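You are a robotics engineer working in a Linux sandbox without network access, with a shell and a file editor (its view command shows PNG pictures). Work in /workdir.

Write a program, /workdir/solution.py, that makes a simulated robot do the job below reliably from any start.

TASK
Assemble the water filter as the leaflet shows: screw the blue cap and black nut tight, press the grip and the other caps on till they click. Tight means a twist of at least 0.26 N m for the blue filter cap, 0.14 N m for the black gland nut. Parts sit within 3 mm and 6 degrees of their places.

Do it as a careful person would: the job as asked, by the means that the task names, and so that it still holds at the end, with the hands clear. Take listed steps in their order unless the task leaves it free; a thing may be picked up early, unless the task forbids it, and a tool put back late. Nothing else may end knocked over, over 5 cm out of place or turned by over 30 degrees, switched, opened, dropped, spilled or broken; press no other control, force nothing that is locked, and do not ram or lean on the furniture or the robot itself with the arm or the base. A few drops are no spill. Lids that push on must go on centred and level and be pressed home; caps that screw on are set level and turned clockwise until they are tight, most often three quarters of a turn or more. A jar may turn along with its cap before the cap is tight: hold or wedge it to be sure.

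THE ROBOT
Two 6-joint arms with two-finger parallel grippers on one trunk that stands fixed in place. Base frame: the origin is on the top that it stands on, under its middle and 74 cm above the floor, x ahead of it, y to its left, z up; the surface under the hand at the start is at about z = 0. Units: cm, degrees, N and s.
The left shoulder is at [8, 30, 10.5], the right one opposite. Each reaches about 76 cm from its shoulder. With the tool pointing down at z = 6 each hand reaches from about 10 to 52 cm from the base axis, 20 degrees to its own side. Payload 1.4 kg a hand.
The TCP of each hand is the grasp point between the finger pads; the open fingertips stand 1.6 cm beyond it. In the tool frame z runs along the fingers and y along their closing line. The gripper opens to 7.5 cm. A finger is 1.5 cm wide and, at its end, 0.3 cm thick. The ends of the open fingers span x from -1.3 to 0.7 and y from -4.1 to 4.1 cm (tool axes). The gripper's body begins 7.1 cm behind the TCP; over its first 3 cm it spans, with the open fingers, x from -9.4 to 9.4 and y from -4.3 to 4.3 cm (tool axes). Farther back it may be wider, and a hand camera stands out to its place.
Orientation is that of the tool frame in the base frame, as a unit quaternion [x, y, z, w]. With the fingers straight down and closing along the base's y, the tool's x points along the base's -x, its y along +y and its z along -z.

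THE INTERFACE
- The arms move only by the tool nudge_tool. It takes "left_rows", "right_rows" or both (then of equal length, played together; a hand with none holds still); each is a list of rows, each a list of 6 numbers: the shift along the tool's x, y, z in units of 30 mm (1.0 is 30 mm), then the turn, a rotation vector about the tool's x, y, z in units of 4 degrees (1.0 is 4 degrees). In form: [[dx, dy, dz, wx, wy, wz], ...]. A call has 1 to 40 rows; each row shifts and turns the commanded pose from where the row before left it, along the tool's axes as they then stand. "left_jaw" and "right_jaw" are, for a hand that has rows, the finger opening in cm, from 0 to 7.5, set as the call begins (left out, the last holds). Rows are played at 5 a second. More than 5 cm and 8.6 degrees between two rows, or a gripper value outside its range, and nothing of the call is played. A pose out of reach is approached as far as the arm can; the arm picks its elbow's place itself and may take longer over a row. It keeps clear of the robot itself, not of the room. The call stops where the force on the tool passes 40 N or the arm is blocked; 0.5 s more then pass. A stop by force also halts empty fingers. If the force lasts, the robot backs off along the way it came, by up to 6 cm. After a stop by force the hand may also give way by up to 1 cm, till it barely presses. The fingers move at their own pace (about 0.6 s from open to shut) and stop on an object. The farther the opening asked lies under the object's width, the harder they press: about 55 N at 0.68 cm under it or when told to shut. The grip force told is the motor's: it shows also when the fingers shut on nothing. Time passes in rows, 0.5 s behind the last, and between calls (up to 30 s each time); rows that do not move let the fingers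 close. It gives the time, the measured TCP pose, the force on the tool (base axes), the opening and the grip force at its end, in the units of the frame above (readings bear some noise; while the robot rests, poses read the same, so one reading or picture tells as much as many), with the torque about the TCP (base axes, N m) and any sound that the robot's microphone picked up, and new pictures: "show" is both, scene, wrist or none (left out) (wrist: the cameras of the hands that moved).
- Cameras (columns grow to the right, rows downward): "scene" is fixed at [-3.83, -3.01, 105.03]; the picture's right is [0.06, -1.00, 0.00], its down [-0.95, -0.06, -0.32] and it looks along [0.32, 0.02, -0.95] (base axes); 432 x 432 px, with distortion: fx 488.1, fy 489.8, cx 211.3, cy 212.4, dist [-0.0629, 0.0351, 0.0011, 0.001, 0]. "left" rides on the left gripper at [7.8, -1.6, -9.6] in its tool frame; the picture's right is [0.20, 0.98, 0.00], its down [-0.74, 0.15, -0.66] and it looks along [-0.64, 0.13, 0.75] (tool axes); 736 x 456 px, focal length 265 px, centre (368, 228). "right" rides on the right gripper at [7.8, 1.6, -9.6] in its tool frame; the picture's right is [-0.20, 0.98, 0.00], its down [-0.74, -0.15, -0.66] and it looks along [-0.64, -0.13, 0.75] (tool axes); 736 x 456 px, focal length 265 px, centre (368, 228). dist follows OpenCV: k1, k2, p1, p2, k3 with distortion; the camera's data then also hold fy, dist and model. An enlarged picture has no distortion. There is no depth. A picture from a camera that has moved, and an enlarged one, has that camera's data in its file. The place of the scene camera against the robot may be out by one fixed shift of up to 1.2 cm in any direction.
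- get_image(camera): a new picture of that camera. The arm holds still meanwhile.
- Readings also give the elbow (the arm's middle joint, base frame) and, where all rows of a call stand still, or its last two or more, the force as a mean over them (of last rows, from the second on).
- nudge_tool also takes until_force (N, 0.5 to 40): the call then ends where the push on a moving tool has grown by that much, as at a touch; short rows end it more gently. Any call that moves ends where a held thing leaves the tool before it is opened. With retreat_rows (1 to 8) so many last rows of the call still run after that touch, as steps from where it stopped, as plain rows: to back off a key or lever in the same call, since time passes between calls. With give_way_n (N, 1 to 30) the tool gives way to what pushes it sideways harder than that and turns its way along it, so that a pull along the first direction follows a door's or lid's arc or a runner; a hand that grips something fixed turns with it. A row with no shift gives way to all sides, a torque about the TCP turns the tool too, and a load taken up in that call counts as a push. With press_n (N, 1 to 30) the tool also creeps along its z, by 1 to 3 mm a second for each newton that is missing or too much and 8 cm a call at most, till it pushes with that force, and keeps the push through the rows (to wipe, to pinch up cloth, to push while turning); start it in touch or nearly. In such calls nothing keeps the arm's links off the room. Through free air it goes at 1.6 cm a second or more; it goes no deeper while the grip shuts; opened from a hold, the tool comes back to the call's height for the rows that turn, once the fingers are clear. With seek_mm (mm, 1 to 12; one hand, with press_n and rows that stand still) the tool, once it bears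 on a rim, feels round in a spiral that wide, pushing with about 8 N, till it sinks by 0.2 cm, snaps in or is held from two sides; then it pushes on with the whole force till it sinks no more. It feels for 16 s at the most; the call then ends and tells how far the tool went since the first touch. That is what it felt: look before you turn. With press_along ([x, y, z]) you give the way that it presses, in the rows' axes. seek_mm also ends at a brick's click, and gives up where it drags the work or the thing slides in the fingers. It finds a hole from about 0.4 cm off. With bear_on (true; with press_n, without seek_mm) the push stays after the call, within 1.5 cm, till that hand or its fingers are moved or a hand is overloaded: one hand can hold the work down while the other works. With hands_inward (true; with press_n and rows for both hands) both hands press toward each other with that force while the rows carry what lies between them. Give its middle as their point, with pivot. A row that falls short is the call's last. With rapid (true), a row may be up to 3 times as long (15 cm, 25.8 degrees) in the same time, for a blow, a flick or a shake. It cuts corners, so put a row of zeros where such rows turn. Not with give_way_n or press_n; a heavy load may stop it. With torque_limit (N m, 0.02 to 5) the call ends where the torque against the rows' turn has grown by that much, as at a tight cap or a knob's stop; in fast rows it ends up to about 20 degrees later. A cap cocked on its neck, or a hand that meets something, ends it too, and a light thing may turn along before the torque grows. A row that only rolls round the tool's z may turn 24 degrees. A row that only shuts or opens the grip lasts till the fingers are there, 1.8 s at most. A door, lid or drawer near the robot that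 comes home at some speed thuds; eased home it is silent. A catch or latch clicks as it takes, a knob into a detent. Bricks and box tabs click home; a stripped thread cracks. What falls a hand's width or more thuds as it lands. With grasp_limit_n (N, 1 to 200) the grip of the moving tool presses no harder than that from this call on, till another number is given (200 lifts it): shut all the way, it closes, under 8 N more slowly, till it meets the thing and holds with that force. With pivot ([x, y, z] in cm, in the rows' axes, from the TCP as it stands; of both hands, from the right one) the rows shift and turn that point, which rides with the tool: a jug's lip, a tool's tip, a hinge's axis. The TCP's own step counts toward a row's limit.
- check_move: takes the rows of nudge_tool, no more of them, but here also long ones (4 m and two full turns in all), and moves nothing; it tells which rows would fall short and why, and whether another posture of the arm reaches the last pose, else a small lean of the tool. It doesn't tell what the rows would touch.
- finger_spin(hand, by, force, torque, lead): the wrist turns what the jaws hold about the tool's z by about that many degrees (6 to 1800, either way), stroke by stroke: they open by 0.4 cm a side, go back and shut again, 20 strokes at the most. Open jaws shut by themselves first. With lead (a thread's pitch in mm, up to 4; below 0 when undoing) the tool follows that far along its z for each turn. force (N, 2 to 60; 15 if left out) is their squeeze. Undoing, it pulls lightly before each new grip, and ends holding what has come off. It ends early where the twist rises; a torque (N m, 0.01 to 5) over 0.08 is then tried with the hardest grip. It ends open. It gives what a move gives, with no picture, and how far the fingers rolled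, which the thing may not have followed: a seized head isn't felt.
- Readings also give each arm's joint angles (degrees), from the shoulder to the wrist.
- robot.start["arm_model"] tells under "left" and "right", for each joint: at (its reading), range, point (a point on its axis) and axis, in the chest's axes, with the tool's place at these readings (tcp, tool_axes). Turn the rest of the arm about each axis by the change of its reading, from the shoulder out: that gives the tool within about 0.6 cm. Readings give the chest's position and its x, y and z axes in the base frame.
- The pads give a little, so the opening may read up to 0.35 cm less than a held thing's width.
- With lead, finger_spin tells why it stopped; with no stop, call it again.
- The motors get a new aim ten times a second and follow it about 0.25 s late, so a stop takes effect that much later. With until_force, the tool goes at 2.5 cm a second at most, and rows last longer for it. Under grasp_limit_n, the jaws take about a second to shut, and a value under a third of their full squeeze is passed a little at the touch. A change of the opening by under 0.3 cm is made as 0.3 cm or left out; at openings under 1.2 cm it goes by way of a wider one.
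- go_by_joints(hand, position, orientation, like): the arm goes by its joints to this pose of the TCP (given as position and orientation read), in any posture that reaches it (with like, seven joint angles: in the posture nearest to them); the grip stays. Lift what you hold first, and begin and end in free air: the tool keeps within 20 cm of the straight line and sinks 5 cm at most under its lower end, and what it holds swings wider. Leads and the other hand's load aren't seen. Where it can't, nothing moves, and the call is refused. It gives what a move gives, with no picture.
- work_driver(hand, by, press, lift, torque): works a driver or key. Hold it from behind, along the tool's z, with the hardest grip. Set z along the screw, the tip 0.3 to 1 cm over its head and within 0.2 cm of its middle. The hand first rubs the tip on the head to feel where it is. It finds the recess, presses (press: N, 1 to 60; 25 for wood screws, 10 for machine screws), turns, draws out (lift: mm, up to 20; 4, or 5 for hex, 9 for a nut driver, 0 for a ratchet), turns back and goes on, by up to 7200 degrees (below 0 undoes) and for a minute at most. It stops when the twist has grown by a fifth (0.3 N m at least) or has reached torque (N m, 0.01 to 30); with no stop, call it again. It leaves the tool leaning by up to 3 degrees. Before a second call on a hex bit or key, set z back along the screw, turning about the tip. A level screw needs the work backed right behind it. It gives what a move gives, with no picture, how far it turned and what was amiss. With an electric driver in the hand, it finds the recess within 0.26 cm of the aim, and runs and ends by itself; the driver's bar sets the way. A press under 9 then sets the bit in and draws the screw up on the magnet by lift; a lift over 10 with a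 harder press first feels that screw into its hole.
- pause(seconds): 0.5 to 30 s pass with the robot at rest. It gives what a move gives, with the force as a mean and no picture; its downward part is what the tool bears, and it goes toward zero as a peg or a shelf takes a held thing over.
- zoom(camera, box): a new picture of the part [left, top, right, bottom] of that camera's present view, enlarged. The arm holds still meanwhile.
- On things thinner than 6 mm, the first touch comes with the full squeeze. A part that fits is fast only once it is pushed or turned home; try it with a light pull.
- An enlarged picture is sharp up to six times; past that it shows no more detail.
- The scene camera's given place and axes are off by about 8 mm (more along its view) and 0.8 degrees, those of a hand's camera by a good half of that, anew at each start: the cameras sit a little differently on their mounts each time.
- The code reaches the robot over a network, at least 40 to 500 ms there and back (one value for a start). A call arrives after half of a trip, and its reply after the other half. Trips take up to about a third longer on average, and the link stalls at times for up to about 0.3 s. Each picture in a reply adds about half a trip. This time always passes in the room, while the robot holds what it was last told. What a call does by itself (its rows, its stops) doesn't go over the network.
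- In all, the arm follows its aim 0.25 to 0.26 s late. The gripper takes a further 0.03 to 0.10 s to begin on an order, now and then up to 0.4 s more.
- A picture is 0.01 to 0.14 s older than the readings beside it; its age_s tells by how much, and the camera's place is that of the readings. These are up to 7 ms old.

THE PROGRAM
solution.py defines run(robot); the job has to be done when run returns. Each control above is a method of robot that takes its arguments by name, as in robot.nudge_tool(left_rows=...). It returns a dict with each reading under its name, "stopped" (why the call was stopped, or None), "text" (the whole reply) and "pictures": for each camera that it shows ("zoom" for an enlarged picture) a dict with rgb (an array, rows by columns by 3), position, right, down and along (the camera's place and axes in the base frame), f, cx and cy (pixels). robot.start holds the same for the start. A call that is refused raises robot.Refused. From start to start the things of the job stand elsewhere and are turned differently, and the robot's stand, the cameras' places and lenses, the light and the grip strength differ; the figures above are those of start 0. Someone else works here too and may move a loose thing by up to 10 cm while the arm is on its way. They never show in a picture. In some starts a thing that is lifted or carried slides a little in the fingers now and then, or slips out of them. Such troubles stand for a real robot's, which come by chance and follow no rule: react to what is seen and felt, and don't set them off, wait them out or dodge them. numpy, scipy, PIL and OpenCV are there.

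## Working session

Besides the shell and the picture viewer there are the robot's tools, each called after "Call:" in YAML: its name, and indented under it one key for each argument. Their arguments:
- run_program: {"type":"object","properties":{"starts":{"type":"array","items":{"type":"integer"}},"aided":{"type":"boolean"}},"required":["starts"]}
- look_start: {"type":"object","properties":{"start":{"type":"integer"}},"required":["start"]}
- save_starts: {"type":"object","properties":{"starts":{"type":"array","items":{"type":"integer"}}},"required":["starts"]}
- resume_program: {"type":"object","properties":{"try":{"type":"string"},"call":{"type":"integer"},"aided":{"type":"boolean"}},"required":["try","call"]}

Start 0 reads:
time: 0.0
left_position: [39.82, 29.73, 13.61]
left_orientation: [-0.003, 1.0, -0.003, 0.0]
left_force: [-0.1, -0.6, -0.5]
left_torque: [-0.05, -0.01, 0.01]
left_finger_gap: 7.5
left_finger_force: 0.2
left_joint angles: [0.2, 25.1, 0.0, 71.4, 83.5, 89.7, 0.5]
left_elbow: [19.23, 29.9, 34.4]
right_position: [39.89, -29.75, 13.08]
right_orientation: [0.003, 1.0, 0.003, 0.003]
right_force: [-0.6, 0.4, 0.2]
right_torque: [-0.01, 0.04, 0.02]
right_finger_gap: 7.5
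right_finger_force: 0.0
right_joint angles: [0.2, 24.8, 0.0, 72.9, 82.0, 89.7, 0.5]
right_elbow: [19.1, -29.9, 34.5]
chest position: [0.02, -0.01, 10.48]
chest axes: [[1.0, 0.0, 0.0], [0.0, 1.0, 0.0], [0.0, 0.0, 1.0]]
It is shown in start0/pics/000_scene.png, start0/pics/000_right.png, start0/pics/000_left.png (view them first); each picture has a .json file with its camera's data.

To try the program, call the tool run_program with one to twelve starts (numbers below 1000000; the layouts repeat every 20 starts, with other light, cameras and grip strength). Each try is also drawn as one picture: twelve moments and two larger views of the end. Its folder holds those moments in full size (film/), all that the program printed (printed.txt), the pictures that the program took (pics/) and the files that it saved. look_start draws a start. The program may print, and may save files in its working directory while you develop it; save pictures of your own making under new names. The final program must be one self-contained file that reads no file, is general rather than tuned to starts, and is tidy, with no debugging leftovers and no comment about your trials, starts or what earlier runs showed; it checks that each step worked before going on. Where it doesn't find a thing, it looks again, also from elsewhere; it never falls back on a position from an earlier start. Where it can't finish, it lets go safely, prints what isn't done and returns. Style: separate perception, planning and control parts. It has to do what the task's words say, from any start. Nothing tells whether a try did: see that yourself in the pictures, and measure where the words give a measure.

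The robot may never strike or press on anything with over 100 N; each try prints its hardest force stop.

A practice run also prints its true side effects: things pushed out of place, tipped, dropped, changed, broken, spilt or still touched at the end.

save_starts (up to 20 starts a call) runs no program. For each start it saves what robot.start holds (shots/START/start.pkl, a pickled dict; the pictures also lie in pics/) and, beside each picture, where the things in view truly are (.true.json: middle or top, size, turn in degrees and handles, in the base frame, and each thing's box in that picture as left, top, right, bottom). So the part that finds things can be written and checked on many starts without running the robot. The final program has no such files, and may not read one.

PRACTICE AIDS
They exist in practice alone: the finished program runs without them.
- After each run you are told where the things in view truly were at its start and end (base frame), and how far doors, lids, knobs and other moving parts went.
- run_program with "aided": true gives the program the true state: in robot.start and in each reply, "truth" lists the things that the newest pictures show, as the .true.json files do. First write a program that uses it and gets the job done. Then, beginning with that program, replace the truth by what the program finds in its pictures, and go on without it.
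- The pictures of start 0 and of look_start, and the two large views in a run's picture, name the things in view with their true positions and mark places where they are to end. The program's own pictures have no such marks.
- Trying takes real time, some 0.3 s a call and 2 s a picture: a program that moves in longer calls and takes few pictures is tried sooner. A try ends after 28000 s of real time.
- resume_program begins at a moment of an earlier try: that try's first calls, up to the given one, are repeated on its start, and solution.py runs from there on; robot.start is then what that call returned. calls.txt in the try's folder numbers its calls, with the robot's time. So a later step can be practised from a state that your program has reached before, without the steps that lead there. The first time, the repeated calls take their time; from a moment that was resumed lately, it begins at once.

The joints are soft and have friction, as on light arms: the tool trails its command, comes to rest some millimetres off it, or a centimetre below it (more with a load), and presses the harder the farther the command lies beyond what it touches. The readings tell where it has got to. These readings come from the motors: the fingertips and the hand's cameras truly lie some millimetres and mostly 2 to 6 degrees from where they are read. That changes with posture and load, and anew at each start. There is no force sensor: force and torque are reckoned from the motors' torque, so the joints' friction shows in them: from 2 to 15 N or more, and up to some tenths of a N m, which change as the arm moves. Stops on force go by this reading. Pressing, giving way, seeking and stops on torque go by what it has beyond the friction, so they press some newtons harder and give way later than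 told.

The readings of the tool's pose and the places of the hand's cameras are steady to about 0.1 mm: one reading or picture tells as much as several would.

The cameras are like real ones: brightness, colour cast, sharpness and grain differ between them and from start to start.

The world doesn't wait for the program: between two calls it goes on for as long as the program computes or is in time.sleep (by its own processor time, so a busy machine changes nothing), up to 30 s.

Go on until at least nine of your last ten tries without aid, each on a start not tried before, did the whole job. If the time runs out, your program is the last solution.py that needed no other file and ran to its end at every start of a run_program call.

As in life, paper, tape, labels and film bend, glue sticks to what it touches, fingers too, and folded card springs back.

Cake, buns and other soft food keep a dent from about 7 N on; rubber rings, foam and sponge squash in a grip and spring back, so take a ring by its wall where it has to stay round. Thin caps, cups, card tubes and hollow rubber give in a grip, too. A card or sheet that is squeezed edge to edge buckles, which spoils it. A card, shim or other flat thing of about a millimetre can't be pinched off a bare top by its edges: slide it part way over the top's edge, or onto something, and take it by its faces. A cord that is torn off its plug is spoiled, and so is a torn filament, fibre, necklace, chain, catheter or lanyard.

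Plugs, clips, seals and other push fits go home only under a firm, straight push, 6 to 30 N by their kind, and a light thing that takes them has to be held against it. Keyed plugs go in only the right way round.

```bash
cd /workdir && ls -laR . | head -50 && cat start0/pics/*.json; nproc; free -g; python3 -V; pip list 2>/dev/null
```

```text
.:
total 16
drwxr-xr-x  4 agent agent 4096 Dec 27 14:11 .
drwxr-xr-x 22 root  root  4096 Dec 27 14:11 ..
drwxr-xr-x  2 agent agent 4096 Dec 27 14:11 pics
drwxr-xr-x  3 agent agent 4096 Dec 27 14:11 start0

./pics:
total 8
drwxr-xr-x 2 agent agent 4096 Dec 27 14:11 .
drwxr-xr-x 4 agent agent 4096 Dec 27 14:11 ..

./start0:
total 12
drwxr-xr-x 3 agent agent 4096 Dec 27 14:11 .
drwxr-xr-x 4 agent agent 4096 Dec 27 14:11 ..
drwxr-xr-x 2 agent agent 4096 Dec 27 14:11 pics

./start0/pics:
total 1184
drwxr-xr-x 2 agent agent   4096 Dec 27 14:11 .
drwxr-xr-x 3 agent agent   4096 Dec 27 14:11 ..
-rw-r--r-- 1 agent agent    195 Jan  1  1970 000_left.json
-rw-r--r-- 1 agent agent 480253 Jan  1  1970 000_left.png
-rw-r--r-- 1 agent agent    196 Jan  1  1970 000_right.json
-rw-r--r-- 1 agent agent 403371 Jan  1  1970 000_right.png
-rw-r--r-- 1 agent agent    271 Jan  1  1970 000_scene.json
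-rw-r--r-- 1 agent agent 300095 Jan  1  1970 000_scene.png
{"position": [32.04, 28.06, 23.25], "right": [-0.209, 0.9779, -0.0054], "down": [0.7365, 0.1611, 0.6571], "along": [0.6434, 0.1333, -0.7539], "f": 265.0, "cx": 368.0, "cy": 228.0, "age_s": 0.018}{"position": [32.06, -28.14, 22.64], "right": [0.2067, 0.9784, 0.0059], "down": [0.7335, -0.159, 0.6608], "along": [0.6475, -0.1322, -0.7506], "f": 265.0, "cx": 368.0, "cy": 228.0, "age_s": 0.043}{"position": [-3.83, -3.01, 105.03], "right": [0.0603, -0.9982, 0.0], "down": [-0.9472, -0.0572, -0.3156], "along": [0.315, 0.019, -0.9489], "f": 488.1, "cx": 211.3, "cy": 212.4, "fy": 489.8, "dist": [-0.0629, 0.0351, 0.0011, 0.001, 0], "model": "radial", "age_s": 0.024}2
               total        used        free      shared  buff/cache   available
Mem:               3           0           3           0           0           3
Swap:              0           0           0
Python 3.13.15
```

View /workdir/start0/pics/000_scene.png

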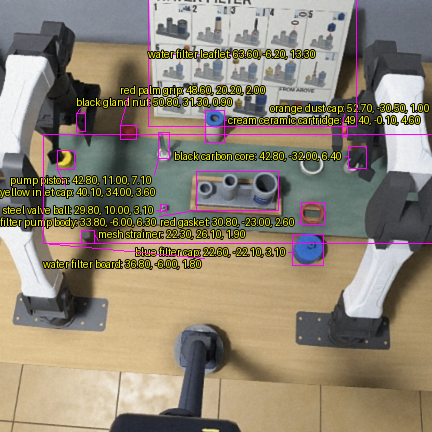

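View /workdir/start0/pics/000_right.png

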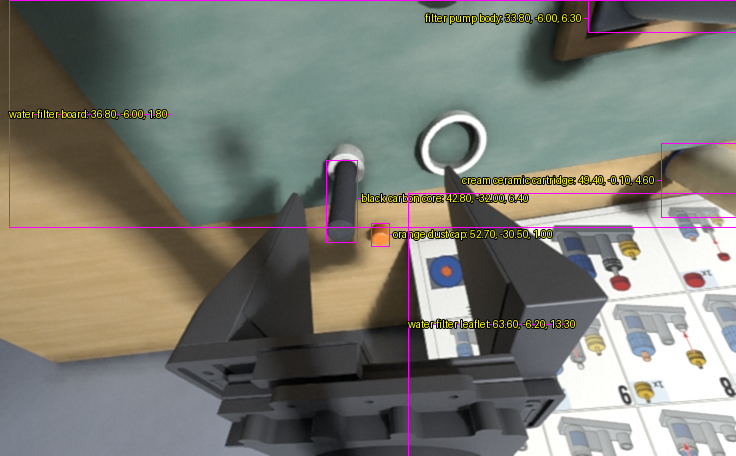

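View /workdir/start0/pics/000_left.png

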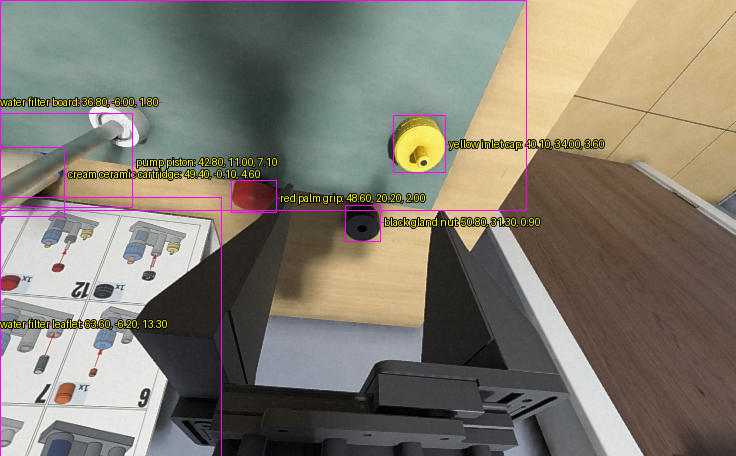

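Call:
save_starts:
  starts: [0,1,2,3,4,5,6,7,8,9,10,11,12,13,14,15,16,17,18,19]

```text
shots/0: start.pkl, pics/000_scene.true.json, pics/000_right.true.json, pics/000_left.true.json
shots/1: start.pkl, pics/000_scene.true.json, pics/000_right.true.json, pics/000_left.true.json
shots/2: start.pkl, pics/000_scene.true.json, pics/000_right.true.json, pics/000_left.true.json
shots/3: start.pkl, pics/000_scene.true.json, pics/000_right.true.json, pics/000_left.true.json
shots/4: start.pkl, pics/000_scene.true.json, pics/000_right.true.json, pics/000_left.true.json
shots/5: start.pkl, pics/000_scene.true.json, pics/000_right.true.json, pics/000_left.true.json
shots/6: start.pkl, pics/000_scene.true.json, pics/000_right.true.json, pics/000_left.true.json
shots/7: start.pkl, pics/000_scene.true.json, pics/000_right.true.json, pics/000_left.true.json
shots/8: start.pkl, pics/000_scene.true.json, pics/000_right.true.json, pics/000_left.true.json
shots/9: start.pkl, pics/000_scene.true.json, pics/000_right.true.json, pics/000_left.true.json
shots/10: start.pkl, pics/000_scene.true.json, pics/000_right.true.json, pics/000_left.true.json
shots/11: start.pkl, pics/000_scene.true.json, pics/000_right.true.json, pics/000_left.true.json
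shots/12: start.pkl, pics/000_scene.true.json, pics/000_right.true.json, pics/000_left.true.json
shots/13: start.pkl, pics/000_scene.true.json, pics/000_right.true.json, pics/000_left.true.json
shots/14: start.pkl, pics/000_scene.true.json, pics/000_right.true.json, pics/000_left.true.json
shots/15: start.pkl, pics/000_scene.true.json, pics/000_right.true.json, pics/000_left.true.json
shots/16: start.pkl, pics/000_scene.true.json, pics/000_right.true.json, pics/000_left.true.json
shots/17: start.pkl, pics/000_scene.true.json, pics/000_right.true.json, pics/000_left.true.json
shots/18: start.pkl, pics/000_scene.true.json, pics/000_right.true.json, pics/000_left.true.json
shots/19: start.pkl, pics/000_scene.true.json, pics/000_right.true.json, pics/000_left.true.json
```

```bash
cd /workdir && ls -R shots/0; cat shots/0/pics/000_scene.true.json; echo; python3 -c "
import pickle,numpy as np
d=pickle.load(open('shots/0/start.pkl','rb'))
def show(k,v,ind=0):
    if isinstance(v,dict):
        print(' '*ind,k)
        for a,b in v.items(): show(a,b,ind+2)
    elif isinstance(v,np.ndarray) and v.size>20: print(' '*ind,k,v.shape)
    else: print(' '*ind,k,v)
show('',d)
"; python3 -c "import cv2,scipy,numpy,PIL;print(cv2.__version__,scipy.__version__,numpy.__version__,PIL.__version__)"; python3 -c "import matplotlib"; python3 -c "import torch"; python3 -c "import sklearn"; python3 -c "import numba"; which gcc g++ cc
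```

```text
shots/0:
pics
start.pkl

shots/0/pics:
000_left.json
000_left.png
000_left.true.json
000_right.json
000_right.png
000_right.true.json
000_scene.json
000_scene.png
000_scene.true.json
{"time_s": 0.0, "things": [{"name": "cream ceramic cartridge", "centre": [49.4, -0.1, 4.6], "size": [4.0, 4.0, 9.1], "yaw": -33.0, "tilt": 0, "foot_top_z": [0.0, 9.1], "box": [205, 110, 224, 142]}, {"name": "black carbon core", "centre": [42.8, -32.0, 6.4], "size": [1.8, 1.8, 9.7], "yaw": -90.0, "tilt": 0, "foot_top_z": [1.5, 11.2], "box": [348, 146, 366, 168]}, {"name": "red gasket", "centre": [30.8, -23.0, 2.6], "size": [5.0, 5.0, 0.6], "yaw": -90.0, "tilt": 0, "foot_top_z": [2.3, 2.9], "box": [301, 202, 324, 224]}, {"name": "mesh strainer", "centre": [22.3, 26.1, 1.9], "size": [2.0, 2.0, 3.8], "yaw": 99.0, "tilt": 0, "foot_top_z": [0.0, 3.8], "box": [81, 230, 94, 243]}, {"name": "steel valve ball", "centre": [29.8, 10.0, 3.1], "size": [1.4, 1.4, 1.4], "yaw": -90.0, "tilt": 0, "foot_top_z": [2.4, 3.8], "box": [160, 204, 166, 211]}, {"name": "pump piston", "centre": [42.8, 11.0, 7.1], "size": [2.0, 2.0, 11.2], "yaw": -90.0, "tilt": 0, "foot_top_z": [1.5, 12.7], "box": [158, 132, 169, 158]}, {"name": "blue filter cap", "centre": [22.6, -22.1, 3.1], "size": [5.9, 5.9, 6.2], "yaw": -160.0, "tilt": 0, "foot_top_z": [0.0, 6.2], "box": [292, 234, 323, 265]}, {"name": "orange dust cap", "centre": [52.7, -30.5, 1.0], "size": [2.0, 2.0, 1.9], "yaw": 100.0, "tilt": 0, "foot_top_z": [0.0, 1.9], "box": [342, 126, 347, 136]}, {"name": "yellow inlet cap", "centre": [40.1, 34.0, 3.6], "size": [3.9, 3.9, 4.1], "yaw": -39.0, "tilt": 0, "foot_top_z": [1.5, 5.6], "box": [57, 150, 74, 169]}, {"name": "black gland nut", "centre": [50.8, 31.3, 0.9], "size": [3.9, 3.9, 1.8], "yaw": -83.0, "tilt": 0,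 "foot_top_z": [0.0, 1.8], "box": [76, 113, 85, 131]}, {"name": "red palm grip", "centre": [48.6, 20.2, 2.0], "size": [3.8, 3.8, 2.3], "yaw": -18.0, "tilt": 36, "foot_top_z": [-0.3, 4.3], "box": [120, 125, 136, 139]}, {"name": "filter pump body", "centre": [33.8, -6.0, 6.3], "size": [17.6, 5.6, 9.5], "yaw": -90.0, "tilt": 0, "foot_top_z": [1.5, 11.0], "box": [196, 171, 278, 210]}, {"name": "water filter board", "centre": [36.8, -6.0, 1.8], "size": [88.0, 21.0, 3.5], "yaw": -90.0, "tilt": 0, "foot_top_z": [0.0, 3.5], "box": [43, 134, 432, 243]}, {"name": "water filter leaflet", "centre": [63.6, -6.2, 13.3], "size": [42.0, 19.3, 26.5], "yaw": -89.0, "tilt": 0, "foot_top_z": [0.0, 26.5], "box": [148, -12, 356, 126]}]}
 
   stopped None
   text time: 0.0
left_position: [39.82, 29.73, 13.61]
left_orientation: [-0.003, 1.0, -0.003, 0.0]
left_force: [-0.1, -0.6, -0.5]
left_torque: [-0.05, -0.01, 0.01]
left_finger_gap: 7.5
left_finger_force: 0.2
left_joint angles: [0.2, 25.1, 0.0, 71.4, 83.5, 89.7, 0.5]
left_elbow: [19.23, 29.9, 34.4]
right_position: [39.89, -29.75, 13.08]
right_orientation: [0.003, 1.0, 0.003, 0.003]
right_force: [-0.6, 0.4, 0.2]
right_torque: [-0.01, 0.04, 0.02]
right_finger_gap: 7.5
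right_finger_force: 0.0
right_joint angles: [0.2, 24.8, 0.0, 72.9, 82.0, 89.7, 0.5]
right_elbow: [19.1, -29.9, 34.5]
chest position: [0.02, -0.01, 10.48]
chest axes: [[1.0, 0.0, 0.0], [0.0, 1.0, 0.0], [0.0, 0.0, 1.0]]
   time 0.0
   left_position [39.82, 29.73, 13.61]
   left_orientation [-0.003, 1.0, -0.003, 0.0]
   left_force [-0.1, -0.6, -0.5]
   left_torque [-0.05, -0.01, 0.01]
   left_finger_gap 7.5
   left_finger_force 0.2
   left_joint angles [0.2, 25.1, 0.0, 71.4, 83.5, 89.7, 0.5]
   left_elbow [19.23, 29.9, 34.4]
   right_position [39.89, -29.75, 13.08]
   right_orientation [0.003, 1.0, 0.003, 0.003]
   right_force [-0.6, 0.4, 0.2]
   right_torque [-0.01, 0.04, 0.02]
   right_finger_gap 7.5
   right_finger_force 0.0
   right_joint angles [0.2, 24.8, 0.0, 72.9, 82.0, 89.7, 0.5]
   right_elbow [19.1, -29.9, 34.5]
   chest position [0.02, -0.01, 10.48]
   chest axes [[1.0, 0.0, 0.0], [0.0, 1.0, 0.0], [0.0, 0.0, 1.0]]
   pictures
     scene
       position [ -3.83  -3.01 105.03]
       right [ 0.0603 -0.9982  0.    ]
       down [-0.9472 -0.0572 -0.3156]
       along [ 0.315   0.019  -0.9489]
       f 488.1
       cx 211.3
       cy 212.4
       fy 489.8
       dist [-0.0629  0.0351  0.0011  0.001   0.    ]
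       model radial
       age_s 0.024
       rgb (432, 432, 3)
     right
       position [ 32.06 -28.14  22.64]
       right [0.2067 0.9784 0.0059]
       down [ 0.7335 -0.159   0.6608]
       along [ 0.6475 -0.1322 -0.7506]
       f 265.0
       cx 368.0
       cy 228.0
       age_s 0.043
       rgb (456, 736, 3)
     left
       position [32.04 28.06 23.25]
       right [-0.209   0.9779 -0.0054]
       down [0.7365 0.1611 0.6571]
       along [ 0.6434  0.1333 -0.7539]
       f 265.0
       cx 368.0
       cy 228.0
       age_s 0.018
       rgb (456, 736, 3)
   arm_model
     left
       at [0.24, 25.06, 0.0, 71.4, 83.49, 89.72, 0.54]
       range [[-148.0, 173.0], [-88.0, 118.0], [0.0, 0.0], [2.0, 175.0], [-88.0, 88.0], [2.0, 178.0], [-118.0, 118.0]]
       point [[6.0, 30.0, -4.09], [8.0, 29.99, 0.0], [8.0, 29.99, 0.0], [19.18, 29.94, 23.92], [44.2, 29.83, 27.13], [48.16, 29.82, 19.73], [44.21, 29.82, 16.2]]
       axis [[0.0, 0.0, -1.0], [0.0043, 1.0, 0.0], [0.0, 0.0, 0.0], [0.0043, 1.0, 0.0], [0.0043, 1.0, 0.0], [1.0, -0.0043, 0.0008], [-0.0008, 0.005, 1.0]]
       slides [False, False, False, False, False, False, False]
       tcp [39.82, 29.73, 3.09]
       tool_axes [[-1.0, -0.0052, -0.0008], [-0.0052, 1.0, -0.005], [0.0008, -0.005, -1.0]]
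     right
       at [0.24, 24.81, 0.0, 72.85, 81.99, 89.72, 0.51]
       range [[-148.0, 173.0], [-88.0, 118.0], [0.0, 0.0], [2.0, 175.0], [-88.0, 88.0], [2.0, 178.0], [-118.0, 118.0]]
       point [[6.0, -30.0, -4.09], [8.0, -29.99, 0.0], [8.0, -29.99, 0.0], [19.08, -29.94, 23.97], [44.16, -29.84, 26.64], [48.15, -29.82, 19.27], [44.23, -29.82, 15.71]]
       axis [[0.0, 0.0, 1.0], [-0.0042, 1.0, 0.0], [0.0, 0.0, 0.0], [-0.0042, 1.0, 0.0], [-0.0042, 1.0, 0.0], [-1.0, -0.0042, -0.0059], [0.0059, 0.0049, -1.0]]
       slides [False, False, False, False, False, False, False]
       tcp [39.9, -29.74, 2.59]
       tool_axes [[-1.0, 0.0047, -0.0058], [0.0046, 1.0, 0.0049], [0.0059, 0.0049, -1.0]]
4.12.0 1.16.1 2.3.5 12.3.0Traceback (most recent call last):
  File "<string>", line 1, in <module>
    import matplotlib
ModuleNotFoundError: No module named 'matplotlib'
Traceback (most recent call last):
  File "<string>", line 1, in <module>
    import torch
ModuleNotFoundError: No module named 'torch'
Traceback (most recent call last):
  File "<string>", line 1, in <module>
    import sklearn
ModuleNotFoundError: No module named 'sklearn'
Traceback (most recent call last):
  File "<string>", line 1, in <module>
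    import numba
ModuleNotFoundError: No module named 'numba'
which: no gcc in (/usr/local/sbin:/usr/local/bin:/usr/sbin:/usr/bin:/sbin:/bin)
which: no g++ in (/usr/local/sbin:/usr/local/bin:/usr/sbin:/usr/bin:/sbin:/bin)
which: no cc in (/usr/local/sbin:/usr/local/bin:/usr/sbin:/usr/bin:/sbin:/bin)
```

```bash
cd /workdir && mkdir -p v && cat > mont.py <<'E'
import cv2,numpy as np,sys
def mont(ims,cols,out=None,scale=1):
    ims=[cv2.imread(i) if isinstance(i,str) else i for i in ims]
    if scale!=1: ims=[cv2.resize(i,None,fx=scale,fy=scale,interpolation=cv2.INTER_CUBIC if scale>1 else cv2.INTER_AREA) for i in ims]
    h=max(i.shape[0] for i in ims);w=max(i.shape[1] for i in ims)
    rows=(len(ims)+cols-1)//cols
    M=np.zeros((rows*h,cols*w,3),np.uint8)
    for k,i in enumerate(ims):
        if i.ndim==2: i=np.dstack([i]*3)
        M[k//cols*h:k//cols*h+i.shape[0],k%cols*w:k%cols*w+i.shape[1]]=i
    if out: cv2.imwrite(out,M)
    return M
if __name__=='__main__':
    mont(sys.argv[4:],int(sys.argv[2]),sys.argv[1],float(sys.argv[3]))
E
python3 mont.py v/a.png 4 1 shots/{0,1,2,3,4,5,6,7,8,9,10,11}/pics/000_scene.png; python3 mont.py v/b.png 4 1 shots/{12,13,14,15,16,17,18,19}/pics/000_scene.png
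python3 - <<'E'
import json
for s in range(20):
    d=json.load(open(f'shots/{s}/pics/000_scene.true.json'))
    T={t['name']:t for t in d['things']}
    for c in ('left','right'):
        for t in json.load(open(f'shots/{s}/pics/000_{c}.true.json'))['things']: T.setdefault(t['name'],t)
    print(s)
    for n,t in T.items(): print('   %-26s'%n,t['centre'],t['size'],t['yaw'],t['tilt'],t['foot_top_z'])
E
```

```text
0
   cream ceramic cartridge    [49.4, -0.1, 4.6] [4.0, 4.0, 9.1] -33.0 0 [0.0, 9.1]
   black carbon core          [42.8, -32.0, 6.4] [1.8, 1.8, 9.7] -90.0 0 [1.5, 11.2]
   red gasket                 [30.8, -23.0, 2.6] [5.0, 5.0, 0.6] -90.0 0 [2.3, 2.9]
   mesh strainer              [22.3, 26.1, 1.9] [2.0, 2.0, 3.8] 99.0 0 [0.0, 3.8]
   steel valve ball           [29.8, 10.0, 3.1] [1.4, 1.4, 1.4] -90.0 0 [2.4, 3.8]
   pump piston                [42.8, 11.0, 7.1] [2.0, 2.0, 11.2] -90.0 0 [1.5, 12.7]
   blue filter cap            [22.6, -22.1, 3.1] [5.9, 5.9, 6.2] -160.0 0 [0.0, 6.2]
   orange dust cap            [52.7, -30.5, 1.0] [2.0, 2.0, 1.9] 100.0 0 [0.0, 1.9]
   yellow inlet cap           [40.1, 34.0, 3.6] [3.9, 3.9, 4.1] -39.0 0 [1.5, 5.6]
   black gland nut            [50.8, 31.3, 0.9] [3.9, 3.9, 1.8] -83.0 0 [0.0, 1.8]
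   red palm grip              [48.6, 20.2, 2.0] [3.8, 3.8, 2.3] -18.0 36 [-0.3, 4.3]
   filter pump body           [33.8, -6.0, 6.3] [17.6, 5.6, 9.5] -90.0 0 [1.5, 11.0]
   water filter board         [36.8, -6.0, 1.8] [88.0, 21.0, 3.5] -90.0 0 [0.0, 3.5]
   water filter leaflet       [63.6, -6.2, 13.3] [42.0, 19.3, 26.5] -89.0 0 [0.0, 26.5]
1
   cream ceramic cartridge    [38.4, -14.5, 6.1] [4.0, 4.0, 9.1] -30.0 0 [1.5, 10.6]
   black carbon core          [42.8, -27.0, 6.4] [1.8, 1.8, 9.7] -90.0 0 [1.5, 11.2]
   red gasket                 [30.8, -18.0, 2.6] [5.0, 5.0, 0.6] -90.0 0 [2.3, 2.9]
   mesh strainer              [23.0, 13.2, 1.9] [2.0, 2.0, 3.8] 7.0 0 [0.0, 3.8]
   steel valve ball           [29.8, 15.0, 3.1] [1.4, 1.4, 1.4] -90.0 0 [2.4, 3.8]
   pump piston                [42.8, 16.0, 7.1] [2.0, 2.0, 11.2] -90.0 0 [1.5, 12.7]
   blue filter cap            [20.8, -18.7, 3.1] [5.9, 5.9, 6.2] 159.0 0 [0.0, 6.2]
   orange dust cap            [46.8, -32.9, 2.5] [2.0, 2.0, 1.9] 134.0 0 [1.5, 3.4]
   yellow inlet cap           [28.6, 35.2, 3.6] [3.9, 3.9, 4.1] 121.0 0 [1.5, 5.6]
   black gland nut            [27.0, 27.8, 2.4] [3.9, 3.9, 1.8] 47.0 0 [1.5, 3.3]
   red palm grip              [46.2, 23.9, 2.7] [3.8, 3.8, 2.3] -68.0 0 [1.5, 3.8]
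   filter pump body           [33.8, -1.0, 6.3] [17.6, 5.6, 9.5] -90.0 0 [1.5, 11.0]
   water filter leaflet       [60.6, -7.3, 13.3] [42.0, 19.3, 26.5] -87.0 0 [0.0, 26.5]
   water filter board         [36.8, -1.0, 1.8] [88.0, 21.0, 3.5] -90.0 0 [0.0, 3.5]Traceback (most recent call last):
  File "<stdin>", line 8, in <module>
KeyError: 'size'
```

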